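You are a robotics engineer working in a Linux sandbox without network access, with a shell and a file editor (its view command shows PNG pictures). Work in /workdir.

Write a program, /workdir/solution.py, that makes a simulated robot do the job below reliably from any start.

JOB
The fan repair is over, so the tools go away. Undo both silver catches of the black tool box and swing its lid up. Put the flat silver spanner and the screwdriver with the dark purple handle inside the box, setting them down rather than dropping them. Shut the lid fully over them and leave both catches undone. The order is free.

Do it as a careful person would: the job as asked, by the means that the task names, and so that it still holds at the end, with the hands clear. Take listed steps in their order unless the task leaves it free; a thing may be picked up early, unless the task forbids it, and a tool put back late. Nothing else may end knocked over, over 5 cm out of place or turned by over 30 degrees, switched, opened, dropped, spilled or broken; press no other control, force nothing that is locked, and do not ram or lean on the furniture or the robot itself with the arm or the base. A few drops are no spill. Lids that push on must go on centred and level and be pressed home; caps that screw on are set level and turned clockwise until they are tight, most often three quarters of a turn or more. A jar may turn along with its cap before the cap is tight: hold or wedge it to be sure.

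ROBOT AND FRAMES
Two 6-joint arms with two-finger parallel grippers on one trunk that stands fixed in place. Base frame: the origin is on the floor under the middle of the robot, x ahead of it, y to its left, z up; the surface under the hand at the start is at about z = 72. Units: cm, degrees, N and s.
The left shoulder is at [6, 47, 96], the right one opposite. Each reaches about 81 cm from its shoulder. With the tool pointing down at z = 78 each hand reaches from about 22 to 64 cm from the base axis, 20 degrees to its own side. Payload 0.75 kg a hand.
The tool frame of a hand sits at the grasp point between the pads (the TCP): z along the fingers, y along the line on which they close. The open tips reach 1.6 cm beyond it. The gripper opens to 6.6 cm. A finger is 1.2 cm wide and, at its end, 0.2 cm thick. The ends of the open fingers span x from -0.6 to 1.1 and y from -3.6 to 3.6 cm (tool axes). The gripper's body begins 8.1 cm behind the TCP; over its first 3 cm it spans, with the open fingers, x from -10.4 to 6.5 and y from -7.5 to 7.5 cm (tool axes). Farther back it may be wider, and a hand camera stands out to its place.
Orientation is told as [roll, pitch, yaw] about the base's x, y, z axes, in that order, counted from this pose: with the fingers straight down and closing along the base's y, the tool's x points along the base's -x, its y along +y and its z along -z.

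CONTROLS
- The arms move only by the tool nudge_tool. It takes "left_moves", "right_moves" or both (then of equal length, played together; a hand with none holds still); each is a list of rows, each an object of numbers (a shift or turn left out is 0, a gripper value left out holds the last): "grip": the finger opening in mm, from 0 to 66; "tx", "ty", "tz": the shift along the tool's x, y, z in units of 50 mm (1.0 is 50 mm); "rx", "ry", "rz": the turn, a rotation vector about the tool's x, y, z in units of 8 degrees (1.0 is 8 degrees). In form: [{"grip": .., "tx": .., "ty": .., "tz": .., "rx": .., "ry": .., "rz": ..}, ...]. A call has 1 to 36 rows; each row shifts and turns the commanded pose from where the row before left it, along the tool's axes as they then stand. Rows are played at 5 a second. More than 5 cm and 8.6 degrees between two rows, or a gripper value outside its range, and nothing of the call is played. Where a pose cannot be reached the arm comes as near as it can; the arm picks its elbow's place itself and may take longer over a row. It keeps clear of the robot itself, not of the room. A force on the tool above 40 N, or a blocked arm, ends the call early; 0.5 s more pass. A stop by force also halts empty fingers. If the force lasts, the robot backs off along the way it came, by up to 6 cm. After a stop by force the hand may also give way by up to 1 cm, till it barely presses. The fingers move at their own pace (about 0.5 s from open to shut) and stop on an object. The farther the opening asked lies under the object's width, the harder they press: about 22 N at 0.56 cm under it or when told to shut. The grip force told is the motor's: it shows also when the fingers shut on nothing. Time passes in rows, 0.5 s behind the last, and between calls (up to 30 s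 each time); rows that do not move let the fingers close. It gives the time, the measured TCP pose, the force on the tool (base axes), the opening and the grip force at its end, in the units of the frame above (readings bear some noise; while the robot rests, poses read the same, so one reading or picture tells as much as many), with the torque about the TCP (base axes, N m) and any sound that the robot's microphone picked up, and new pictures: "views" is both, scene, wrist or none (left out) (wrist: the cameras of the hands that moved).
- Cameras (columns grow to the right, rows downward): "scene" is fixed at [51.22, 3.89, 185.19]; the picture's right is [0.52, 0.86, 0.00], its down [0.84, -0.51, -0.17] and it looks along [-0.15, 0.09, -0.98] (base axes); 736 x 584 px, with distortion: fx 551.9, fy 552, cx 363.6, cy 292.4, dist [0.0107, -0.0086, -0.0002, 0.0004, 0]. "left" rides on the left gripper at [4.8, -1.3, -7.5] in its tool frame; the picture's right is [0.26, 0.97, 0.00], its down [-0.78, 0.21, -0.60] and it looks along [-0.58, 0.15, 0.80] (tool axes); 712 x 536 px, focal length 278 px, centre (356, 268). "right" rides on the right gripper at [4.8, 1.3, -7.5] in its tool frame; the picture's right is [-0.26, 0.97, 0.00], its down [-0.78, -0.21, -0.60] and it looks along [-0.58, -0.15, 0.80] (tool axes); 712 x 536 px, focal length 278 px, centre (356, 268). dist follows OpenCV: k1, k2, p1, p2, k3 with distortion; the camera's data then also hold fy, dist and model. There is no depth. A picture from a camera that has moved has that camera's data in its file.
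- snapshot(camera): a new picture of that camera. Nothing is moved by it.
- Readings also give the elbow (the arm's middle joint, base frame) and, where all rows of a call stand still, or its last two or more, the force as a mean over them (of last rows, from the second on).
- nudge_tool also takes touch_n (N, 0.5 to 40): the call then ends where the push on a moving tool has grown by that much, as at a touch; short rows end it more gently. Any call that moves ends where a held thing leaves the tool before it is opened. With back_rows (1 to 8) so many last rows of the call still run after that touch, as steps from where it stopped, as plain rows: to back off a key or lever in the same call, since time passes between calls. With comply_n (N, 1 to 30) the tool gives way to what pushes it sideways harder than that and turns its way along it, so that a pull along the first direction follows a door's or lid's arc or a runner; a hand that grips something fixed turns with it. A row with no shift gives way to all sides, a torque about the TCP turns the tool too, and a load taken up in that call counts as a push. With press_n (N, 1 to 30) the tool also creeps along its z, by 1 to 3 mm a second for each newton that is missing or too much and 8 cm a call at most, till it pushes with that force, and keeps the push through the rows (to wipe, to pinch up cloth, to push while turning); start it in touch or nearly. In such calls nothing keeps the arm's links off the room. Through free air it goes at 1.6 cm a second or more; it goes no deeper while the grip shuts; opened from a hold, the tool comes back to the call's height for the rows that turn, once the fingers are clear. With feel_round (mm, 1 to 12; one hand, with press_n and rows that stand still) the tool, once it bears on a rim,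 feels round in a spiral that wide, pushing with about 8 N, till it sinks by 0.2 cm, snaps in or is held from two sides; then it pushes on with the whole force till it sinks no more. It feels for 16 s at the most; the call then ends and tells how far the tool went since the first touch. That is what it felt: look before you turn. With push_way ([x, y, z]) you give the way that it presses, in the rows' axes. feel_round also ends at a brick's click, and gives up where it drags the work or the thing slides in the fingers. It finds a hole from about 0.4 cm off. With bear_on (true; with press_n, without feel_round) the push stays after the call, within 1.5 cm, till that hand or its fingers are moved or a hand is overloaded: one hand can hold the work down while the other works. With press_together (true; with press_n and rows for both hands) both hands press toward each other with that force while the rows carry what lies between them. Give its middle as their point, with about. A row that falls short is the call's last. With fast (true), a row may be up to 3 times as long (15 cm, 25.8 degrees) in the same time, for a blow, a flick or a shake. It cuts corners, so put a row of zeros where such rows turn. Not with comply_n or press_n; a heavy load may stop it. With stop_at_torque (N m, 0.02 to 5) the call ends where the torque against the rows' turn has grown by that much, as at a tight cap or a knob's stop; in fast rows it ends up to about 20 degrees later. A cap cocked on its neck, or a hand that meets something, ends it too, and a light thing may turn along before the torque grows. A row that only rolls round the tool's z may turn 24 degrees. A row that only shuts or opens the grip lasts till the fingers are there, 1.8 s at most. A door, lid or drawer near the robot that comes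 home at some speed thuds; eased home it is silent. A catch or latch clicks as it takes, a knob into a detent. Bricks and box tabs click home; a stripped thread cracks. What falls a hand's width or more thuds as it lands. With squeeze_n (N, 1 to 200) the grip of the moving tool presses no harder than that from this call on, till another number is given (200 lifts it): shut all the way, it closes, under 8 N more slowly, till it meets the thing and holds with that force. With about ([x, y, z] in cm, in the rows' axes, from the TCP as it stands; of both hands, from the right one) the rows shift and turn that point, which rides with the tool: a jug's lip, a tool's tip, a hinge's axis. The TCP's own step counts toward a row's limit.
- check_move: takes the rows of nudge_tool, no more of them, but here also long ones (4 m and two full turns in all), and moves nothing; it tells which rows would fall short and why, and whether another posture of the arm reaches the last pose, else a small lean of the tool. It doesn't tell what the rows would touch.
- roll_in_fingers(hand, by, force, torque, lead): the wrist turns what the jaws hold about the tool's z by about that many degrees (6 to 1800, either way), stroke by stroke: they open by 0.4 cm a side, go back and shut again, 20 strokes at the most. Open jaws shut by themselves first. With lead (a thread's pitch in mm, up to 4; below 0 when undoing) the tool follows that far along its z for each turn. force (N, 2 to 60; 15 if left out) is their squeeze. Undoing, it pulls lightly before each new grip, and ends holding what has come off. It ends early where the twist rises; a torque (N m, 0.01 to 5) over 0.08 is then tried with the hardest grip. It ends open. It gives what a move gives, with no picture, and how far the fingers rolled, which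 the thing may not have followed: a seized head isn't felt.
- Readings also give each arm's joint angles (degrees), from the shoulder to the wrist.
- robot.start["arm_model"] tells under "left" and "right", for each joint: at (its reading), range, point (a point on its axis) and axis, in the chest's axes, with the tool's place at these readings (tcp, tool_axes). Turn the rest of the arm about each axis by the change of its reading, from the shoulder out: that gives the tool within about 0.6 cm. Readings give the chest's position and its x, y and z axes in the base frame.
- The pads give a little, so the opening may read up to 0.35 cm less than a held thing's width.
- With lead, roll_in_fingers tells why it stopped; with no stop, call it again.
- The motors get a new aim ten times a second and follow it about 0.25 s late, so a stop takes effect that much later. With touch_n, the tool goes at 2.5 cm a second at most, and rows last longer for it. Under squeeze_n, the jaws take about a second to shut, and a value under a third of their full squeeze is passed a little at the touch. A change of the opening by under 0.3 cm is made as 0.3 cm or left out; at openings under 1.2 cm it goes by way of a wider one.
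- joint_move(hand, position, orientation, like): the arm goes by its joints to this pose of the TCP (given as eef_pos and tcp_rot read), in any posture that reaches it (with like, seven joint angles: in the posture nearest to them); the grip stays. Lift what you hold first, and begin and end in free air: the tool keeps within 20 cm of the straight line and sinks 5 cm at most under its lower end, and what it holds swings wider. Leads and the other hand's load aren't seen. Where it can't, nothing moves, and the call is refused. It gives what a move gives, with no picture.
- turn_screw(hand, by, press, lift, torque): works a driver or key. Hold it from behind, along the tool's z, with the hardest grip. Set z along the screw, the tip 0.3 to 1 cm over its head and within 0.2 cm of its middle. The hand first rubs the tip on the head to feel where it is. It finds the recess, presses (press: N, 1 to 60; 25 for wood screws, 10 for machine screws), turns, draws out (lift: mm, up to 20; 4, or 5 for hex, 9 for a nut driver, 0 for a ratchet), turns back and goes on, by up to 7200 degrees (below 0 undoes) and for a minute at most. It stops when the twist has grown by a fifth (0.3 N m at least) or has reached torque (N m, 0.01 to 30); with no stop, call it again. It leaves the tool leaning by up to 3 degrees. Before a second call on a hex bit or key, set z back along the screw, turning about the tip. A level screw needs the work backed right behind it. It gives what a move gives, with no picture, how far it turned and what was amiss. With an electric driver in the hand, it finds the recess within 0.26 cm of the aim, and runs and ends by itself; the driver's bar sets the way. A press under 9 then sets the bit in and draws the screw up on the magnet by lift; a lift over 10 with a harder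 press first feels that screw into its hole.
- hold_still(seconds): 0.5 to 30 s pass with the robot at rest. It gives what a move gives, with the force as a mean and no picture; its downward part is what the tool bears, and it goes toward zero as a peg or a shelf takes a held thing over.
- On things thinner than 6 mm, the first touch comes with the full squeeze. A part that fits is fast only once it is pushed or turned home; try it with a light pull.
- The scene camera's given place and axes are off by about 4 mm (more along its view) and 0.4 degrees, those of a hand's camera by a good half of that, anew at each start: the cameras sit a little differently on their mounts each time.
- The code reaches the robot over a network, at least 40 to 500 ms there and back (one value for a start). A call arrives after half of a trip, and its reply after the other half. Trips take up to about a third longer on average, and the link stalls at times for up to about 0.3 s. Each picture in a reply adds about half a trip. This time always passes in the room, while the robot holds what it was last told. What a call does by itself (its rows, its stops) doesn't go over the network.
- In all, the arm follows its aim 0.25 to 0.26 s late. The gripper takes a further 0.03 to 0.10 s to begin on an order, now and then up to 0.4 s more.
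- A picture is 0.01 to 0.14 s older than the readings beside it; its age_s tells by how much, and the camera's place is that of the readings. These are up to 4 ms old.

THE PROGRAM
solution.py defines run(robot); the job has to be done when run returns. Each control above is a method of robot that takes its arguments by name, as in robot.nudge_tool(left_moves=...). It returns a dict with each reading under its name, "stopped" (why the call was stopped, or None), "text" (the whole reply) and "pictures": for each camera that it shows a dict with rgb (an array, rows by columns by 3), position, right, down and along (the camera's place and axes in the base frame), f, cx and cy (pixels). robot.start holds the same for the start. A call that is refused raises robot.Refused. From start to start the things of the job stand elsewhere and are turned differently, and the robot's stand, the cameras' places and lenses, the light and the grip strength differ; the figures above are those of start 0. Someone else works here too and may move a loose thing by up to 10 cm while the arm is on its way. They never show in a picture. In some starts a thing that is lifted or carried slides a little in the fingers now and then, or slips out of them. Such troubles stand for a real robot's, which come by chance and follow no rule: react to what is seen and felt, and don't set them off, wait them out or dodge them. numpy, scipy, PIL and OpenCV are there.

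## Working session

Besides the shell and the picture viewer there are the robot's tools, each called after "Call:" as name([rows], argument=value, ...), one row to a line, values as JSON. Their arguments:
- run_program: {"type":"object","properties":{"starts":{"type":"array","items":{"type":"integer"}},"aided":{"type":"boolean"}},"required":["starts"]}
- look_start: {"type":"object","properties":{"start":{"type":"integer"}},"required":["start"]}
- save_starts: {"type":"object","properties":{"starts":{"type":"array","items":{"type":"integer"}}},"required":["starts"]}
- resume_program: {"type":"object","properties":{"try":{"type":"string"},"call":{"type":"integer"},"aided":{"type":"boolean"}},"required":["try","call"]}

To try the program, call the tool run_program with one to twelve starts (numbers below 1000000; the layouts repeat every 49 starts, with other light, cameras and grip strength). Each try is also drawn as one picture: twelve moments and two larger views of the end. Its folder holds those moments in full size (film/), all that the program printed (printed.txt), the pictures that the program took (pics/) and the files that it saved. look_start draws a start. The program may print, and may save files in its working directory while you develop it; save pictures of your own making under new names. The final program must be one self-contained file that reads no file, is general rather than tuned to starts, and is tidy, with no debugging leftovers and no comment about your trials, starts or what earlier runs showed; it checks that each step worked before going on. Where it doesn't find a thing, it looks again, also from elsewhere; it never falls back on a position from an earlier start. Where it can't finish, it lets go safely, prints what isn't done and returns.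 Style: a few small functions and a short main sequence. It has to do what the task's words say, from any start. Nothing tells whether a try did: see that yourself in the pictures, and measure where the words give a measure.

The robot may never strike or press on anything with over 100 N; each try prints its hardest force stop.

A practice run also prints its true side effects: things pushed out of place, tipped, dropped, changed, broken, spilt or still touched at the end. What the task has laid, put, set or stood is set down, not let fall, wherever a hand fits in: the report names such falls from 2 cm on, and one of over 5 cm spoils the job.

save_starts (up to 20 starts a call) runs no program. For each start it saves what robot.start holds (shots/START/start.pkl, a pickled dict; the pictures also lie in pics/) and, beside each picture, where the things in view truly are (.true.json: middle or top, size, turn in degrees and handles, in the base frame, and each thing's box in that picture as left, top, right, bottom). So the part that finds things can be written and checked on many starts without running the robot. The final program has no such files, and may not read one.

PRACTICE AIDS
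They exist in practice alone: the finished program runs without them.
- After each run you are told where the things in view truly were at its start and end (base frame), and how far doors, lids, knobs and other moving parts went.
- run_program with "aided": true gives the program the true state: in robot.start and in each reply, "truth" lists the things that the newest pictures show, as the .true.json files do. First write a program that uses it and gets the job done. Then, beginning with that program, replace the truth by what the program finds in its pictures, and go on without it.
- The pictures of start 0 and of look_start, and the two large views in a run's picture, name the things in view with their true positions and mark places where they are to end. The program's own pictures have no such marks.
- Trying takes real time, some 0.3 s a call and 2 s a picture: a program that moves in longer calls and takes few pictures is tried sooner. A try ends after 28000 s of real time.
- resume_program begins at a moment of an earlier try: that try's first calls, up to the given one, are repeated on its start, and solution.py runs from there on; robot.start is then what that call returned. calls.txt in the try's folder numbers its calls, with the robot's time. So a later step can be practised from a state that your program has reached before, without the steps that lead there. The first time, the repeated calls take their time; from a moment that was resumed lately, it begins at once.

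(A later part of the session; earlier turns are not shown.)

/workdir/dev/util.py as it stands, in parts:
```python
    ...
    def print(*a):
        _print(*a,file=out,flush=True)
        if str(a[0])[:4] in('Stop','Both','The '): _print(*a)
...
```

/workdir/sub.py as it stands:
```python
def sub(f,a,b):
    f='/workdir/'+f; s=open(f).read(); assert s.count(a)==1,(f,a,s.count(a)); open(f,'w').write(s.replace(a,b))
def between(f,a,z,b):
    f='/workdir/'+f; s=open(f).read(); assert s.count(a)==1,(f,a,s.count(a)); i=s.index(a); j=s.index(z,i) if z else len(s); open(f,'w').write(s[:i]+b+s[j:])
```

```bash
cd /workdir; cat src/p45.py src/p5.py
```

```text
# ---------------------------------------------------------------- paths at the tools

HOLDS = np.transpose(grid(np.arange(-40, 41, 10), [0, 180]))      # the hand's lean along a tool, and its flip
FLOOR = TABLE + 0.4     # inside the box
SET_ASIDE_COST = 4


class Surface:
    """A level surface, the resting poses that are to be tried on it, and the things that lie there."""
    REACH = 55

    def __init__(self, frame, rests, tools):
        self.frame, self.rests, self.tools = frame, rests, tools
        self.eye, self.room = np.array([0, 0, 100]), np.full((1, 1), 10.0)

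    def cells(self, points):
        """Where points of the surface's frame show on it from the camera, as (column, row) of its map."""
        behind = self.eye + (points - self.eye) * self.eye[Z] / (self.eye[Z] - points[..., 2:])
        return (behind[..., :2] + self.REACH) / CELL

    def lookup(self, image, points):
        return map_coordinates(image, np.moveaxis(self.cells(points), -1, 0)[::-1], order=1, mode="nearest")

    def hidden_by(self, corners):
        """A map of what a body with these corners hides from the camera."""
        hull = cv2.convexHull(np.int32(self.cells(place(inverse(self.frame), corners))))
        return cv2.fillConvexPoly(np.zeros([round(2 * self.REACH / CELL) + 1] * 2, np.uint8), hull, 1)

    def map_things(self, view, screen, grain):
        """Map the room round all that stands out from the grain by tint or brightness, or that the screen hides."""
        to_surface, logs = inverse(self.frame), top_view(view, self.frame, self.REACH)
        self.eye, light = place(to_surface, view.pose[None, :3, 3])[0], logs.mean(0)
        usual = [np.nanmedian(self.lookup(channel, place(to_surface, self.rests[:, :3, 3]))) for channel in logs - light]
        odd = ~(np.linalg.norm(logs - light - np.reshape(usual, (3, 1, 1)), axis=0) < 0.2)
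        for band, kind, size, least in ((light, cv2.MORPH_TOPHAT, 17, 0.4), (light, cv2.MORPH_BLACKHAT, 17, 0.4),
                                        (logs[0], cv2.MORPH_TOPHAT, 7, grain)):
            odd |= cv2.morphologyEx(np.nan_to_num(band), kind, np.ones((size, size))) > least
        odd = cv2.morphologyEx(np.uint8(odd), cv2.MORPH_OPEN, np.ones((2, 2)))
        for tool in self.tools:
            cv2.polylines(odd, [np.int32(self.cells(tool.balls_in(self.frame)))], False, 0, round(4 / CELL))
        self.room = CELL * cv2.distanceTransform(1 - (odd | self.hidden_by(screen)), cv2.DIST_L2, 5)

    def crowding(self, poses, shape):
        """How deep a shape at these poses reaches into other things; tall things count as rare, flat tools for little."""
        points, size = place(inverse(self.frame) @ poses, shape[:, :3]), shape[:, 3] + 0.8
        likely = np.clip(1.6 - (points[..., Z] - shape[:, 3]) / 6, 0, 1)
        depth = likely * np.maximum(size - self.lookup(self.room, points), 0)
        for tool in self.tools:
            gaps = np.linalg.norm(points[..., None, :] - tool.balls_in(self.frame), axis=-1) - tool.shape[:, 3]
            depth += tool.height ** 2 * np.maximum(size - gaps.min(-1), 0)
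        return depth.sum(-1)

    def free_rests(self, tool, blocks, most_crowding):
        """The resting poses in which the tool fits between the obstacles and the other things."""
        poses = self.rests @ shift(z=tool.height)
        room = (distance(blocks, place(poses, tool.shape[:, :3])) - tool.shape[:, 3]).min(-1)
        return self.rests[(room > 1) & (self.crowding(poses, tool.shape) < most_crowding)]


def across_grain(view):
    """The heading across the table's grain, away from the robot."""
    slope_y, slope_x = np.gradient(cv2.GaussianBlur(top_view(view, shift(50, 10, TABLE), 30).mean(0), (0, 0), 1))
    return np.angle(np.nanmean(np.exp(2j * np.arctan2(slope_y, slope_x))), deg=True) / 2


def way_to_edge(view, frame):
    """How far the table is seen to go on along the frame's x: up to the first long and clear step in colour."""
    red, green, blue = top_view(view, frame, 30)[..., round(30 / CELL):]
    bands = np.array([cv2.blur(np.nan_to_num(band), (2, 21)) for band in (green, 3 * (red - green), 3 * (green - blue))])
    steps = np.linalg.norm(bands[..., 5:] - bands[..., :-5], axis=0) + np.isnan(green[:, 5:])
    return CELL * np.r_[np.median(steps, axis=0) > 0.11, True].argmax()


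def hand_paths(tool, rests, hold, roll):
    """The hand comes down to a tool that rests at these poses, at last along its fingers, until a tip bears on the surface."""
    lean, flip = hold
    (lean_sin, roll_sin), (lean_cos, roll_cos) = np.sin(np.radians([lean, roll])), np.cos(np.radians([lean, roll]))
    sink = ((tool.height - (tool.width / 2 + 0.2) * abs(roll_sin)) / roll_cos - 0.6 * abs(lean_sin)) / lean_cos
    grasp = shift(tool.balance, 0, tool.height) @ rot(X, roll) @ rot(Y, lean) @ rot(Z, flip) @ shift(z=-sink)
    up = np.array([13, 9, 6, 2.5, 0])
    return rests[..., None, :, :] @ (shift(0, -np.clip(up, 0, 1.3) * roll_sin / roll_cos, up) @ grasp @ DOWN @ inverse(PAD))


def held_shape(tool, hold):
    """The tool's balls in the frame of the hand that holds it."""
    in_hand = inverse(hand_paths(tool, np.eye(4), hold, 0)[-1]) @ shift(z=tool.height)
    return np.c_[place(in_hand, tool.shape[:, :3]), tool.shape[:, 3]]


class Handling:
    """What it costs to take a tool up or set it down, for each arm, hold and resting pose, at the best roll."""

    def __init__(self, arms, tool, rests, rolls, blocks, room, surface=None):
        self.rests = rests
        costs = np.full((len(arms), len(HOLDS), len(rests), len(rolls)), np.inf)
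        hand, body = hand_shape(tool.opening), hand_shape(0, 0)
        for (i, hold), (j, (roll, cost)) in itertools.product(enumerate(HOLDS), enumerate(rolls)):
            if (place(hand_paths(tool, np.eye(4), hold, roll)[-1], body[:, :3])[:, Z] - body[:, 3]).min() > 1.7:
                paths, shape = hand_paths(tool, rests, hold, roll), np.vstack([hand, held_shape(tool, hold)])
                costs[:, i, :, j] = [path_costs(arm, paths, shape, blocks, room) for arm in arms]
                costs[:, i, :, j] += (hold[0] / 30) ** 2 + cost
                if surface:
                    reached = np.isfinite(costs[:, i, :, j]).any(0)
                    costs[:, i, reached, j] += surface.crowding(paths[reached, -1], hand) / 2
        if surface:
            costs += 1.5 * surface.crowding(rests @ shift(z=tool.height), tool.shape)[:, None]
        self.costs, self.rolls = costs.min(-1), np.array(rolls)[costs.argmin(-1), 0]


# ---------------------------------------------------------------- the job

class Bench:
    """The robot and what it knows of the box."""

    def __init__(self, robot):
        self.robot, self.arms = robot, [Arm(robot, "left"), Arm(robot, "right")]
        self.scene_pose, self.shut_top, self.undone_looks, self.table_rests = None, None, None, None
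        self.box, self.home, self.lid, self.undone = None, None, SHUT, []
        self.tools = tools_to_put_away()

    def blocks(self, clutter=3.5, with_lid=True, box=None):
        blocks = ROBOT + WALLS + table_top(clutter)
        if self.box is None:
            return blocks + table_top(22)
        return blocks + box_blocks(flat_pose(self.box if box is None else box), self.lid if with_lid else None, self.undone)

    def plan(self, paths, gap, box=None, lid=True):
        """The best of these paths (tool poses, costs) at the box; the fingertips are free to touch."""
        return best_path(self.arms, *paths, hand_shape(gap, 2), self.blocks(with_lid=lid, box=box))

    def park(self, but=None):
        for arm in self.arms:
            if arm is not but and abs(arm.joints - PARKED).max() > 10:
                travel(arm, PARKED, self.blocks())

    def move(self, arm, goal, grip=None, **options):
        """Take one arm to a joint pose, with the other one out of its way."""
        self.park(but=arm)
        travel(arm, goal, self.blocks(), grip, **options)

    def scene(self):
        view = View(self.robot.snapshot(camera="scene")["pictures"]["scene"])
        view.pose = view.told if self.scene_pose is None else self.scene_pose
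        return view

    def look(self):
        """With the arms out of the way, find the box anew and see whether its lid is open. Gives the picture."""
        self.park()
        for _ in range(3):
            view = self.scene()
            box, share = find_box(view, SHUT, self.box, 12, 36)
            lid = SHUT if np.nanmean(abs(lid_top(view, box) - self.shut_top)) < 0.2 else OPEN
            if lid == OPEN:
                box, share = find_box(view, OPEN, self.box, 12, 36)
            if share > 0.45:
                self.box, self.lid = box, lid
                return view
        raise Unfinished("the tool box is lost from sight")

    def box_stayed(self, within):
        return corner_shift(find_box(self.scene(), self.lid, self.box, 12, 30)[0], self.box) < within

    def approach(self, planner, grip):
        """Bring an arm to the start of the planner's path; plan anew if the box has been moved meanwhile."""
        trusted = False
        for _ in range(4):
            _, arm, path = planner()
            if arm is None:
                raise Unfinished("the tool box is out of reach")
            self.move(arm, path[0], grip)
            if trusted or self.box_stayed(1.2):
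                arm.settle(path[0], 0.3)
                return arm, path
            before = self.box
            self.look()
            trusted, self.home = corner_shift(before, self.box) < 0.5, self.home + self.box - before
        raise Unfinished("the tool box does not stay in its place")


def corner_shift(first, second):
    corners = [(10, 20, 0), (-10, -20, 0), (10, -20, 0)]
    return np.linalg.norm(place(flat_pose(first), corners) - place(flat_pose(second), corners), axis=1).max()


def survey(bench):
    """Find the box, tell its front from its back, and calibrate arms and cameras on it."""
    for _ in range(3):
        bench.park()
        bench.box, share = find_box(bench.scene(), SHUT, (50, -5, 180), 30, 90)
        if share < 0.3:
            continue
        views = []
        for arm in bench.arms:
            for q in lookouts(arm, bench.box, bench.blocks(20)):
                travel(arm, q, bench.blocks(12), 6.6, views="wrist")
                views.append(View(arm.reply["pictures"][arm.hand], arm))
            travel(arm, PARKED, bench.blocks(12))
        if not bench.box_stayed(1.8):
            continue
        scene = bench.scene()
        box, miss = calibrate(bench.arms, views, scene, bench.box)
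        if miss < 1.5:
            box[2] -= 180 * (catch_shine(views, box) < 0.25)
            bench.box, bench.home, bench.scene_pose, bench.shut_top = box, box, scene.pose, lid_top(scene, box)
            return
    raise Unfinished("the tool box was not found")


def slide_plan(bench, goal):
    return bench.plan(fork_paths(bench.box, goal), 6.6)


def slide_box(bench, goal):
    arm, path = bench.approach(lambda: slide_plan(bench, goal), 6.6)
    arm.follow(path[1:], pace=0.8, free=False)
    bench.look()


def catch_plan(bench, side, box):
    return bench.plan(catch_paths(flat_pose(box), side), 0, box)


def has_room(bench, box):
    """Whether the box would be clear of the robot and of the tools on the table at this place."""
    things = [tool.balls_in(np.eye(4)) for tool in bench.tools if not tool.stowed] + [(18, y, TABLE) for y in range(-60, 60)]
    return distance([block(flat_pose(box), (-10, -19.5, 0), (10, 19.5, 90))], np.vstack(things)).min() > 1.5


def reachable_place(bench, side):
    """A free place for the box near its own where this catch is well within reach."""
    moves = np.transpose(grid(np.arange(0, -13, -2), np.arange(-8, 9, 2), np.arange(-30, 31, 5)))
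    for move in sorted(moves, key=lambda step: abs(step) @ (4, 6, 1)):
        goal = bench.home + move + (-0.7, 0, 4 * np.sign(move[2]))
        if has_room(bench, goal) and catch_plan(bench, side, bench.home + move)[1]:
            return goal
    raise Unfinished("a catch is out of reach")


def undo_catch(bench, side):
    for _ in range(6):
        if not catch_plan(bench, side, bench.box)[1]:
            slide_box(bench, reachable_place(bench, side))
            continue
        arm, path = bench.approach(lambda: catch_plan(bench, side, bench.box), 0)
        arm.follow(path[:2], pace=1)
        arm.settle(path[1])
        arm.heard = ""
        if not arm.follow(path[2:], pace=0.6, free=False):
            arm.follow(path[-3:], pace=1, free=False)
        bench.undone += [side] * ("click" in arm.heard)
        bench.look()
        if side in bench.undone:
            return
    raise Unfinished("a catch did not come undone")


def return_box(bench):
    """Slide the box back to its place if the work has shifted it."""
    for _ in range(3):
        astray = np.linalg.norm((bench.box - bench.home) / (2.5, 2.5, 10)) > 1
        if astray and slide_plan(bench, bench.home)[1]:
            slide_box(bench, bench.home)


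def lid_pace(angles):
    """The lid goes slowly where it is nearly shut."""
    return np.interp(angles, (6, 16), (0.25, 0.9))


def handle_plan(bench, angles):
    return bench.plan(handle_paths(flat_pose(bench.box), lid_swing(angles)), 5.5, lid=False)


def rim_plan(bench, keys):
    return bench.plan(rim_paths(flat_pose(bench.box), keys), 6.6, lid=False)


def swing_by_handle(bench, angles):
    arm, path = bench.approach(lambda: handle_plan(bench, angles), 5.5)
    arm.follow(path[1:2], pace=1)
    arm.settle(path[1], 0.2)
    arm.follow(path[1:2], 0, free=False)
    held = 1.4 < arm.gap < 3.2 and arm.follow(path[1:-1], pace=lid_pace(angles), free=False)
    arm.follow([arm.joints], 5.5, free=False)
    arm.follow([path[-1 if held else 0]], pace=1)


def swing_by_rim(bench, keys):
    arm, path = bench.approach(lambda: rim_plan(bench, keys), keys[5, 0])
    arm.follow(path[1:], keys[5, 1:], lid_pace(keys[0, 1:]), free=False)


def swing_lid(bench, goal):
    """Open or shut the lid: by the carry handle if an arm can follow it all the way, else by the rim."""
    for _ in range(4):
        bench.look()
        if bench.lid == goal:
            return
        if handle_plan(bench, HANDLE_ANGLES[goal])[1]:
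            swing_by_handle(bench, HANDLE_ANGLES[goal])
        else:
            swing_by_rim(bench, RIM_KEYS[goal])
        bench.lid = goal
    raise Unfinished("the lid did not follow")
```

```bash
cd /workdir; cat src/p6.py src/p7.py; cat mk.sh; cat dev/e20.py; cat dev/util.py
```

```text
def hand_view(bench, arm, target, pose):
    """A picture of a place from above, taken from as close to a joint pose as may be; nothing if out of reach."""
    q = viewpoints(arm, (*target[:2], TABLE), bench.blocks(), 1, 25, 23, 32)
    if not len(q):
        return None
    bench.move(arm, q[np.linalg.norm(q - pose, axis=1).argmin()], 6.6, views="wrist")
    return View(arm.reply["pictures"][arm.hand], arm)


def shows(view, tool, *where):
    """Note the tool's spot if the picture shows it."""
    spot, score = find_tool(view, tool, *where) if view else (None, 0)
    if score > SEEN:
        tool.seen_at(spot)
    return score > SEEN


def peer(bench, arm, tool, near, pose):
    return shows(hand_view(bench, arm, near, pose), tool, near, 22)


def locate(bench, tool):
    """Find a tool in the scene picture, or else with the hands' cameras.

    Gives the scene picture, or nothing if the open lid may be hiding the tool."""
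    view = bench.look()
    if shows(view, tool):
        return view
    places = [bench.box, *itertools.product((28, 42, 56), range(-30, 56, 14))]
    for near in places if tool.spot is None else [tool.spot] + places:
        if any(peer(bench, arm, tool, near, arm.joints) for arm in bench.arms[::1 if near[1] > 0 else -1]):
            return bench.look()
    if bench.lid == SHUT:
        raise Unfinished(f"the {tool.name} was not found")
    return None


def find_tools(bench):
    for tool in bench.tools:
        view = locate(bench, tool)
    bench.table_rests = table_rests(bench, view)


def lies_inside(bench, tool):
    return (abs(tool.balls_in(flat_pose(bench.box))[:, :2]) < (10.2, 19.7)).all()


def lid_corners(bench, lid):
    return place(flat_pose(bench.box) @ lid_swing(lid), np.transpose(grid([-10.5, 10.5], [-20, 20], [84.4, 89])))


def table_rests(bench, view):
    """Resting poses round the box and the tools, out to the table's front edge and left end, which follow its grain."""
    axes, stretch = rot(Z, across_grain(view)), [(-4, 0, 0), (4, 0, 0)]
    known = np.vstack([place(flat_pose(bench.box), np.transpose(grid([-9, 9], [-19, 19], [0]))),
                       *(place(tool.rest, stretch) for tool in bench.tools)]) @ axes[:3, :3]
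    (front, right, _), (_, left, _) = known.min(0), known.max(0)
    front += 4 - way_to_edge(view, axes @ shift(front + 2, (left + right) / 2, TABLE) @ rot(Z, 180))
    left += max(way_to_edge(view, axes @ shift(front + 28, left, TABLE) @ rot(Z, 90)) - 10, 0)
    rests = flat_pose(grid(np.arange(22, 60, 2), np.arange(-50, 50, 2), np.arange(0, 360, 20))) @ shift(z=TABLE)
    depth, side, _ = place(inverse(axes) @ rests, stretch).T
    return rests[((depth > front) & (side > right) & (side < left)).all(0)]


def table_surface(bench, view, others):
    beside_box = (abs(place(inverse(flat_pose(bench.box)), bench.table_rests[:, :3, 3]))[:, :2] > (13, 23)).any(1)
    table = Surface(shift(40, 0, TABLE), bench.table_rests[beside_box], others)
    table.map_things(view, lid_corners(bench, bench.lid), 0.14)
    return table


def box_surface(bench, view, others):
    """The floor of the box; what lies on it shows only while the lid is open."""
    frame = flat_pose(bench.box) @ shift(z=FLOOR)
    floor = Surface(frame, frame @ flat_pose(grid(np.arange(-6, 6.1), np.arange(-12, 12.1, 1.5), np.arange(0, 360, 15))), others)
    if bench.lid == OPEN:
        floor.map_things(view, lid_corners(bench, OPEN), 0.5)
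    return floor


def next_carry(bench, tool, view):
    """The first of the easiest series of carries into the box, if any, and whether to do it while the box is shut.

    A tool is set aside on the table first where that brings it into the other arm's reach, or out of the way of the
    lid or a catch. A carry is (arm, hold, roll, next resting pose, roll there)."""
    arms, here = bench.arms, tool.rest[None]
    others = [other for other in bench.tools if other is not tool]
    floor, opened = box_surface(bench, view, others), box_blocks(flat_pose(bench.box), OPEN, (-1, 1))
    put = Handling(arms, tool, floor.free_rests(tool, opened, np.inf), rolls_up_to(30, 10, 1.5), ROBOT + opened, 0.3, floor)
    now = later = bench.blocks(-5)
    if bench.lid == SHUT:       # the box may shift while it is opened, most of all towards its front
        later = ROBOT + WALLS + [(pose, half + 1) for pose, half in opened]
        later += box_blocks(flat_pose(bench.box) @ shift(1.8), None, (-1, 1))
    take = Handling(arms, tool, here, tool.rolls, later, 0.3)
    costs, early = take.costs + put.costs, False
    table = table_surface(bench, view, others)
    rests = table.free_rests(tool, now, 0.3)
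    if costs.min() > 2 * SET_ASIDE_COST and len(rests):
        rolls = [roll for roll in tool.rolls if roll[0] in (-15, 0, 15)]
        first = Handling(arms, tool, here, tool.rolls, now, 0.3)
        aside = Handling(arms, tool, rests, rolls_up_to(10, 10, 1.5), now, 0.8, table)
        soon = Handling(arms, tool, rests, rolls, now, 0.8, table).costs
        again = Handling(arms, tool, rests, rolls, later, 0.8, table).costs
        hidden = table.lookup(table.hidden_by(lid_corners(bench, OPEN)), place(inverse(table.frame), rests[:, :3, 3]))
        onward = SET_ASIDE_COST + 6.0 * hidden + (again + put.costs.min(-1, keepdims=True)).min((0, 1))
        twice = SET_ASIDE_COST + (soon + (aside.costs + onward).min(-1, keepdims=True)).min((0, 1))
        detours = first.costs + aside.costs + np.minimum(onward, twice)
        if detours.min() < costs.min():
            early = detours.min() + SET_ASIDE_COST < np.where(hidden, np.inf, take.costs + again + onward).min()
            take, put, costs = first, aside, detours
    if not np.isfinite(costs).any():
        return None, False
    best = hand, hold, rest = np.unravel_index(costs.argmin(), costs.shape)
    return (arms[hand], HOLDS[hold], take.rolls[hand, hold, 0], put.rests[rest], put.rolls[best]), early


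def come_down(arm, path, within, beyond=0.3):
    """Lower the hand until it bears on something. Tells whether that is near enough to the path's end."""
    if arm.follow(path[1:-1], pace=1.5) and arm.short_of(path[-2]) < 1.3:
        arm.settle(path[-2], 0.15)
        arm.follow([raised(path[-1], path, -beyond)], pace=0.5, free=False)
        if arm.short_of(path[-1]) < within:
            return True
    arm.jams.append(arm.tool)
    return False


def go_up(arm, path):
    arm.follow(path[-2::-1] if arm.short_of(path[-1]) < 3 else path[:1], pace=1.2)


def raised(q, path, height):
    """A joint pose moved back along the last stretch of a hand's path."""
    return q + height / 2.5 * (path[-2] - path[-1])


def take_up(bench, arm, tool, path):
    """Tells whether the tool is held. Level jaws ease off the table before they shut; tilted jaws sink as they shut."""
    bench.move(arm, path[0], tool.opening)
    deeper = 0.15 * min(tool.misses, 2)
    if come_down(arm, path, 1.15, 0.3 + deeper):
        grasp = raised(arm.joints, path, 0.1 - deeper / 2 - 1.1 * abs(arm.tool[Z, Y]))
        arm.follow([grasp], free=False)
        if arm.short_of(grasp) > 0.25:
            arm.follow([grasp])
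        arm.follow([grasp], 0, free=False)
        if arm.gap > 0.3 and not tool.held_by(arm):
            arm.follow([grasp], arm.gap + 1, free=False)
    go_up(arm, path)
    held = arm.grip == 0 and tool.held_by(arm)
    tool.misses = 0 if held else tool.misses + 1
    return held


def set_down(bench, arm, tool, hold, path, anyhow=False):
    """Tells whether the tool was let go at the path's end; anyhow lets go also where the hand is stopped above it."""
    bench.move(arm, path[0], load=[held_shape(tool, hold)])
    down = tool.held_by(arm) and (come_down(arm, path, 2.2) or anyhow)
    if down:
        arm.follow([arm.joints], tool.opening, pace=0.3, free=False)
    go_up(arm, path)
    return down


def aim_at(bench, arm, tool, pose, sure):
    """Refine a tool's spot with the hand's camera. Tells whether it is the same, or was sure enough without."""
    before = tool.spot
    if peer(bench, arm, tool, before, pose) and step_size(inverse(flat_pose(before)) @ flat_pose(tool.spot)) < 2.5:
        return True
    tool.spot = before
    return sure


def carry(bench, tool, sure, arm, hold, roll, rest, rest_roll):
    """Take a tool up, set it down at rest and look where it lies. If it can't be set down there, it is taken back."""
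    def path_to(pose, at_roll):
        return joints_for(arm.side, hand_paths(tool, pose, hold, at_roll))

    planned = tool.rest
    if not aim_at(bench, arm, tool, path_to(planned, roll)[0], sure):
        return
    sources = (path_to(planned @ fraction(inverse(planned) @ tool.rest, share), roll) for share in np.linspace(1, 0, 6))
    source = next(path for path in sources if not np.isnan(path).any())     # as near to the refined spot as is in reach
    if not take_up(bench, arm, tool, source):
        return
    try:
        if not set_down(bench, arm, tool, hold, path_to(rest, rest_roll)):
            return
    finally:
        if arm.grip == 0 and tool.held_by(arm):
            set_down(bench, arm, tool, hold, source, anyhow=True)
    tool.spot = np.r_[rest[:2, 3], angle_of(rest[1, 0], rest[0, 0])]
    seen, view = peer(bench, arm, tool, tool.spot, arm.joints), bench.look()
    if not seen:
        shows(view, tool)
    tool.stowed = lies_inside(bench, tool)


def advance(bench, tool):
    """Bring a tool into the open box; while that is shut, to a place from which it can go in. Tells whether it did."""
    before = None
    for _ in range(10):
        view = not tool.stowed and locate(bench, tool)
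        if not view or lies_inside(bench, tool):
            break
        step, early = next_carry(bench, tool, view)
        if not step or bench.lid == SHUT and not early:
            return bool(step)
        sure, before = before is not None and corner_shift(before, tool.spot) < 2, tool.spot
        carry(bench, tool, sure, *step)
    tool.stowed = tool.stowed or lies_inside(bench, tool)
    return tool.stowed


def advance_tools(bench):
    """Gives the tools that are stuck. The first one gets a second turn, as the other may have been in its way."""
    stuck = [tool for tool in bench.tools if not advance(bench, tool)]
    return [tool for tool in stuck if tool is bench.tools[-1] or not advance(bench, tool)]


def make_room(bench, tool):
    """Slide the shut box away from the robot until that opens a way into it for the tool. Tells whether it did."""
    front = flat_pose(bench.home)[:3, X]
    for away, turn in ((5, 0), (3, -12), (3, 12)):
        view, trial = bench.look(), copy.copy(bench)
        trial.box = bench.home + away * np.sign(front[X]) * front + (0, 0, turn)
        opens = handle_plan(trial, HANDLE_ANGLES[OPEN])[1] or rim_plan(trial, RIM_KEYS[OPEN])[1]
        if opens and has_room(bench, trial.box) and slide_plan(bench, trial.box)[1] and next_carry(trial, tool, view)[0]:
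            slide_box(bench, trial.box)
            if next_carry(bench, tool, bench.look())[0]:
                return True
    return False


def undo_catches(bench):
    for side in sorted((-1, 1), key=lambda side: catch_plan(bench, side, bench.box)[0]):
        undo_catch(bench, side)
    return_box(bench)
    bench.undone_looks = catch_looks(bench.look(), bench.box)


def open_lid(bench, stuck=()):
    if any(make_room(bench, tool) for tool in stuck or advance_tools(bench)) or stuck:
        advance_tools(bench)
    swing_lid(bench, OPEN)


def put_tools_in(bench):
    """If the open lid hides a tool or bars the way to it, the lid is shut once more while the tool is moved."""
    stuck = advance_tools(bench)
    if stuck:
        swing_lid(bench, SHUT)
        open_lid(bench, stuck)
        for tool in advance_tools(bench):
            raise Unfinished(f"the {tool.name} could not be brought into the box")


def shut_lid(bench):
    """A catch that no longer looks as it did when undone is pushed down again."""
    swing_lid(bench, SHUT)
    changes = abs(catch_looks(bench.look(), bench.box) - bench.undone_looks).mean(1)
    for side in itertools.compress((-1, 1), changes > 0.25):
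        undo_catch(bench, side)
    return_box(bench)


def withdraw(bench):
    """Open the hands and take them away from the table."""
    for arm in bench.arms:
        try:
            arm.follow([arm.joints], max(arm.gap, 4), free=False)
            travel(arm, PARKED, bench.blocks())
        except (Unfinished, bench.robot.Refused) as trouble:
            print(f"The {arm.hand} hand is not clear: {trouble}")


STEPS = [("find the box", survey), ("find the tools", find_tools), ("clear the tools out of the way", advance_tools),
         ("undo the catches", undo_catches), ("open the lid", open_lid), ("put the tools in", put_tools_in),
         ("shut the lid", shut_lid)]


def run(robot):
    bench = Bench(robot)
    for done, (_, step) in enumerate(STEPS):
        try:
            step(bench)
        except (Unfinished, robot.Refused) as trouble:
            print(f"Stopped: {trouble}. Not done: {', '.join(name for name, _ in STEPS[done:])}.")
            withdraw(bench)
            return
    print("Both tools are in the box, the lid is shut and the catches are undone.")
#!/bin/bash
cd /workdir; cat src/p*.py dev/util.py dev/$1.py > solution.py; python -m py_compile solution.py
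def run(robot):
    trace(); _run(robot)

import pickle
np.set_printoptions(precision=2, suppress=True, linewidth=190)
def truth(r): return {x['name']:x for x in r['truth']}
def true_box(th):
    l,r,p=[np.array(th[k]['pivot']) for k in ('left tool box catch','right tool box catch','tool box lid')]
    c=((l+r)/2+p)/2; a=(l-r)[:2]; n=((l+r)/2-p)[:2]
    return np.array([c[0],c[1],np.degrees(np.angle(complex(*n)+complex(*a)*1j))])
def save_state(b,name):
    pickle.dump(({k:([(t.spot,t.stowed) for t in v] if k=='tools' else v) for k,v in vars(b).items() if k not in('robot','arms')},[{k:({kk:vv for kk,vv in v.items() if kk not in('pictures','truth')} if k=='reply' else v) for k,v in vars(a).items() if k!='robot'} for a in b.arms]),open(name+'.pkl','wb'))
    print('saved',name,'t',max(a.reply['t'] for a in b.arms))
def load_state(robot,name):
    b=Bench(robot); d,A=pickle.load(open(name,'rb'))
    for t,s in zip(b.tools,d.pop('tools',[])): t.spot,t.stowed=s if isinstance(s,tuple) else (s,False)
    vars(b).update(d)
    for a,x in zip(b.arms,A): vars(a).update(x)
    return b
def state(r):
    if 'truth' not in r: return ''
    th=truth(r); return ' '.join([f"{k[:5] if 'catch' in k else 'lid'} {v['now']}" for k,v in th.items() if 'now' in v]+[f"{k[-5:]} {v['centre']} {v['yaw']} t{v['tilt']}" for k,v in th.items() if k in('tool box','spanner','cross-head screwdriver')])
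def show(b,arm,tag,goal=None):
    B=inverse(flat_pose(b.box)); r=arm.reply
    tip=(B@arm.tool@PAD)[:3,3]; e='' if goal is None else tip-(B@link_poses(arm.side,goal)[2]@PAD)[:3,3]
    print(tag,arm.hand[0],'t',r['t'],'tip',tip,'err',e,'F',B[:3,:3]@r[arm.hand+'_force'],'gap',arm.gap,state(r),arm.heard,r['stopped'] or '')
def short(r):
    if 'truth' not in r: return ''
    th=truth(r); o=[f"{k[:1] if 'catch' in k else 'lid'} {v['now']}" for k,v in th.items() if 'now' in v and 'tool box' in k]
    return ' '.join(o+[f"{k[-3:]} {v['centre']} {v['yaw']} t{v['tilt']}" for k,v in th.items() if k in('tool box',)])
def tools_state(r):
    if 'truth' not in r: return ''
    return ' '.join(f"{k[-3:]} {v['centre']} {v['yaw']} t{v['tilt']}" for k,v in truth(r).items() if k in('spanner','cross-head screwdriver'))
LOG=[]; LAST={}
def logview(tag,b,v): 
    if v: LOG.append(dict(tag=tag,box=b.box,lid=b.lid,rgb=v.rgb,lens=v.lens,pose=v.pose,hand=v.arm and v.arm.hand,spots=[t.spot for t in b.tools])); pickle.dump(LOG,open('views.pkl','wb'))
_print=print
def trace():
    global print
    out=open('trace.txt','w')
    def print(*a):
        _print(*a,file=out,flush=True)
        if str(a[0])[:4] in('Stop','Both','The '): _print(*a)
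    import sys,time
    global find_tool, next_carry, hand_view, calibrate
    cal=calibrate
    def calibrate(arms,views,*a):
        r=cal(arms,views,*a); print('cal',len(views),r,[x.errors[:6].round(1) for x in arms]); return r
    play=Arm.play; look=Bench.look; ft=find_tool; nc=next_carry; hv=hand_view
    def p(self,points,free,**o):
        h=len(self.heard); g=self.gap; ok=play(self,points,free,**o); r=self.reply; who=sys._getframe(2).f_code.co_name
        for k,v in (truth(r) if 'truth' in r else {}).items():
            if 'centre' in v and 'box ' not in k:
                c=np.array(v['centre']); held=k in('spanner','cross-head screwdriver') and (g<4.6 or self.gap<4.6) and np.linalg.norm(c-self.tool[:3,3])<12
                if k in LAST and not held and np.linalg.norm(c-LAST[k])>(3 if k=='tool box' else 1.5): print('MOVED',k,LAST[k],c,who,r['t'])
                LAST[k]=c
        if 'out of reach' in r['text']: print('SHORT',who,r['t'],len(points),[l[60:170] for l in r['text'].splitlines() if 'out of reach' in l])
        if not ok: print('TEXT',[l for l in r['text'].splitlines() if 'row' in l or '_force' in l and l.startswith(self.hand)],self.joints.round())
        if not free or not ok or len(self.heard)>h or (who!='settle' and abs(points[:,6]).max()==0 and abs(g-self.gap)>0.3):
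            e=(self.tool@PAD)[:3,3]-(link_poses(self.side,points[-1,:6])[2]@PAD)[:3,3]
            print('  ',who,self.hand[0],r['t'],'err',e.round(1),'gap',self.gap,tools_state(r) if who in('take_up','set_down','come_down','travel') else short(r),self.heard[h:],'' if ok else 'NOT OK %s'%r['stopped'])
        return ok
    def l(self):
        o=self.box,self.lid; v=look(self)
        if corner_shift(o[0],self.box)>0.4 or o[1]!=self.lid: print(' look',self.box,self.lid,[round(float(find_box(v,s,self.box,3,6)[1]),2) for s in(SHUT,OPEN)])
        if self.lid==OPEN: logview('look',self,v)
        return v
    def f(view,tool,*a):
        s=ft(view,tool,*a); print(' find',tool.name[:3],view.arm and view.arm.hand[0],s[0] if s[0] is None else s[0].round(1),round(float(s[1]),2)); return s
    def n(b,tool,view):
        t=time.time(); r=nc(b,tool,view); s=r[0]
        print(' next' if r[1] or b.lid else ' wait',tool.name[:3],s and '%s %s %d -> %s %d %d'%(s[0].hand[0],s[1],s[2],s[3][:3,3].round(1),angle_of(s[3][1,0],s[3][0,0]),s[4]),'%.0fs'%(time.time()-t)); return r
    def h(b,*a):
        v=hv(b,*a); logview('hand',b,v); return v
    Arm.play=p; Bench.look=l; find_tool=f; next_carry=n; hand_view=h
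    def wrap(i,name,step):
        def g(b):
            step(b); save_state(b,'s%d'%i); print('==',name,b.box)
        return name,g
    STEPS[:]=[wrap(i,*x) for i,x in enumerate(STEPS)]
def resume(robot,path):
    global Bench
    b=load_state(robot,path); B=Bench; i=int(path[-5]); del STEPS[:i+1]; Bench=lambda robot:b; _run(robot)
_run=run
```

```bash
cd /workdir; cat src/p*.py > /tmp/clean.py; awk 'length>120{print FILENAME": "FNR": "length}' src/p*.py | wc -l; awk 'length>120{print FILENAME":"FNR": "length": "$0}' src/p*.py; python -m pyflakes /tmp/clean.py 2>&1 | head; python - <<'E'
import ast,re
s=open('/tmp/clean.py').read()
t=ast.parse(s)
names=set()
for n in ast.walk(t):
    if isinstance(n,(ast.FunctionDef,ast.ClassDef)): names.add(n.name)
for n in t.body:
    if isinstance(n,ast.Assign):
        for x in ast.walk(n.targets[0]):
            if isinstance(x,ast.Name): names.add(x.id)
for n in ast.walk(t):
    if isinstance(n,ast.Attribute) and isinstance(n.ctx,ast.Store): names.add(n.attr)
for n in sorted(names):
    c=len(re.findall(r'\b'+n+r'\b',s))
    if c<2: print('unused',n)
print(max((n.end_lineno-n.lineno,n.name) for n in ast.walk(t) if isinstance(n,ast.FunctionDef)))
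E
```

```text
28
src/p1.py:231: 122:     for back, thick, half in ((8, 2.4, 3.3), (6, 2.4, 3.0), (3.5, 1.6, 1.9), (1.5, 0.8, 1.1), (0.15, 0.3, 0.6))[:fingers]:
src/p1.py:297: 121:     """How hard these tool paths (paths, poses, 4, 4) are on the arm; infinite where the reach or the room is lacking."""
src/p2.py:77: 121:     for swing, profile in [(0, BODY_PROFILE), (lid, OPEN_LID_PROFILE)] if lid else [(0, BODY_PROFILE[:1] + LID_PROFILE)]:
src/p2.py:87: 125:         parts = [[column[((own[0] - eye) @ other[2].T).max(1) > 2] for column in own] for own, other in (parts, parts[::-1])]
src/p2.py:138: 124:     return view.sample(view.light, view.pixels(place(flat_pose(box), np.c_[x, y + side * CATCH_SPACING, z]))).reshape(2, -1)
src/p2.py:204: 123:     for tolerance, reach in ((12, 0), (6, 0), (3, 0), (1.5, 0), (0.8, 0), (4, 16), (2, 8), (1, 4), (0.6, 2.5), (0.5, 2.5)):
src/p3.py:11: 135:     blocks += [block(box @ shift(y=side * CATCH_SPACING), (10.5, -1.9, 80), (15.6, 1.9, 82.5) if side in undone else (12.3, 1.9, 86.5))
src/p3.py:27: 123:     out, up, late = np.array([(1.2, 8.5, 0), (0.3, 6.6, 0), (-0.1, 5.3, 0), (-0.1, 4.3, 0), (0.2, 3.2, 0), (1.5, 2.7, 0.3),
src/p3.py:28: 121:                               (2.7, 1.9, 0.6), (3.6, 0.5, 1), (3.9, -1.3, 1), (4.1, 1.5, 1), (4.1, 5, 1), (3.5, 9, 1)]).T
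src/p3.py:29: 124:     tilt, more, last_lean, roll, twist = choices(np.arange(-30, 31, 10), [0, 4, 8], [-5, 0, 5, 12], [90, -90], [-30, 0, 30])
src/p3.py:38: 125: LIFT_BY_LIP = [(0, 4, -0.7, 0, -15, 6.6), (0, -0.2, -0.7, 0, -15, 6.6), (1, -0.2, 0, 0, -22, 6.6), (5, -0.3, 0, 0, -28, 6.6)]
src/p3.py:43: 122: LOWER_BY_LIP = [(4, -0.2, 0, 0, -23, 6.6), (1, 0, 0, 0, -22, 6.6), (0, 0.4, -0.3, 0, -20, 6.6), (0, 4, -0.3, 0, -20, 6.6)]
src/p3.py:54: 123:     touch = box @ lid_swing(angle) @ shift(10.5 + out, spot * np.interp(angle, (25, 49), (0, 1)), 84.4 + up) @ rot(Y, turn)
src/p3.py:65: 128:     grasp = box @ motions @ shift(0, spot, 91.2) @ rot(Y, lean) @ shift(z=0.6 * abs(np.sin(np.radians(tilt))) + lean / 50 - 1.1)
src/p3.py:74: 122:     fork = flat_pose((box + share[:, None] * (goal - box)).T) @ shift(0, spot, 91.2) @ rot(Z, -way * twist) @ rot(Y, tilt)
src/p3.py:81: 134:     draws = np.random.default_rng(1).uniform((-spread, -spread, 0, 0, nearest, 0), (spread, spread, 360, 1, farthest, 360), (6000, 6))
src/p4.py:51: 121:     return [Tool("spanner", 0.4, 1.5, 0.0, rolls_up_to(9, 3, 12), [(silver, x, x + 4.5, 1.5) for x in (-6.9, -2.4, 2.1)],
src/p4.py:53: 124:             Tool("screwdriver", 1.4, 2.6, -4.5, rolls_up_to(40, 5, 1.5), [(purple, -9, -3.5, 2.6), (scarlet, -0.7, 2, 1.3)],
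src/p45.py:33: 121:         usual = [np.nanmedian(self.lookup(channel, place(to_surface, self.rests[:, :3, 3]))) for channel in logs - light]
src/p45.py:44: 122:         """How deep a shape at these poses reaches into other things; tall things count as rare, flat tools for little."""
src/p45.py:69: 121:     bands = np.array([cv2.blur(np.nan_to_num(band), (2, 21)) for band in (green, 3 * (red - green), 3 * (green - blue))])
src/p45.py:75: 127:     """The hand comes down to a tool that rests at these poses, at last along its fingers, until a tip bears on the surface."""
src/p45.py:81: 124:     return rests[..., None, :, :] @ (shift(0, -np.clip(up, 0, 1.3) * roll_sin / roll_cos, up) @ grasp @ DOWN @ inverse(PAD))
src/p5.py:16: 124:         return blocks + box_blocks(flat_pose(self.box if box is None else box), self.lid if with_lid else None, self.undone)
src/p5.py:116: 125:     things = [tool.balls_in(np.eye(4)) for tool in bench.tools if not tool.stowed] + [(18, y, TABLE) for y in range(-60, 60)]
src/p6.py:75: 129:     floor = Surface(frame, frame @ flat_pose(grid(np.arange(-6, 6.1), np.arange(-12, 12.1, 1.5), np.arange(0, 360, 15))), others)
src/p6.py:89: 124:     put = Handling(arms, tool, floor.free_rests(tool, opened, np.inf), rolls_up_to(30, 10, 1.5), ROBOT + opened, 0.3, floor)
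src/p6.py:228: 121:         if opens and has_room(bench, trial.box) and slide_plan(bench, trial.box)[1] and next_carry(trial, tool, view)[0]:
python3.13: No module named pyflakes
unused run
(33, 'next_carry')
```

```bash
cd /workdir; ls runs | sed 's/_start/ /' | awk '{a[$1]=a[$1]" "$2} END{for(k in a) print k":"a[k]}' | sort | tail -30; cat edlib.py; cat summ.py; df -h /workdir | tail -1
```

```text
014: 4
015: 4
016: 4
017: 0 21 26 6
018: 0
019: 0
020: 0
021: 0
022: 0
023: 0
024: 0
025: 12 2 3 5
026: 12 2 3 5
027: 2
028: 12 2 3 33
029: 2
030: 12
031: 2
032: 14 20 21 26 6 7
033: 16 20 21 26
034: 0 20 24 26 35 4
035: 24
036: 11 20 24 26 27 29
037: 1 10 13 15 17 26 8 9
038: 10 17 18 19 22 23 26 5
039: 25 28 30 31 32 34 36 37 38 39
040: 32
041: 32
042: 32
043: 0 10 14 2 26 32 33 6
from sub import *
import glob
def where(a):
    f=[g[9:] for g in sorted(glob.glob('/workdir/src/p*.py')) if a in open(g).read()]; assert len(f)==1,(a,f); return f[0]
def S(a,b): sub(where(a),a,b)
def B(a,z,b): between(where(a),a,z,b)
import sys,glob,re,os
for pat in sys.argv[1:]:
  for d in sorted(glob.glob(f'/workdir/runs/{pat}*'),key=lambda s:(s.split('/')[-1][:3],int(s.split('start')[-1]))):
    if not os.path.exists(d+'/trace.txt'): print(d,'no trace'); continue
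    L=open(d+'/trace.txt').read().splitlines(); T='\n'.join(L)
    cal=re.findall(r'float64\(([\d.]{4})',T)
    finds=re.findall(r'find (\w+) (\w+) .* ([\d.]+)$',T,re.M)
    low=min([(float(s),t,h) for t,h,s in finds] or [0])
    print('##',d.split('/')[-1],'cal',cal,'low',low,'slides',len(re.findall(r'slide_box.*\n look',T)),'rim' if 'swing_by_rim' in T else '','handle' if 'swing_by_handle' in T else '','clicks',T.count('click'),'takes',T.count('take_up'),'sets',T.count('set_down'))
    for l in L:
        if re.search('NOT OK|SHORT|MOVED|TEXT|thud|Stopped|not clear|Trace',l): print('     ',l[:250])
        elif l.startswith(' next') or l.startswith(' wait') and 'None' in l: print('   ',l)
        elif 'set_down' in l: print('      ',re.sub(r'\s+',' ',l)[:150])
/dev/vda        252G  6.2G   75G   8% /
```

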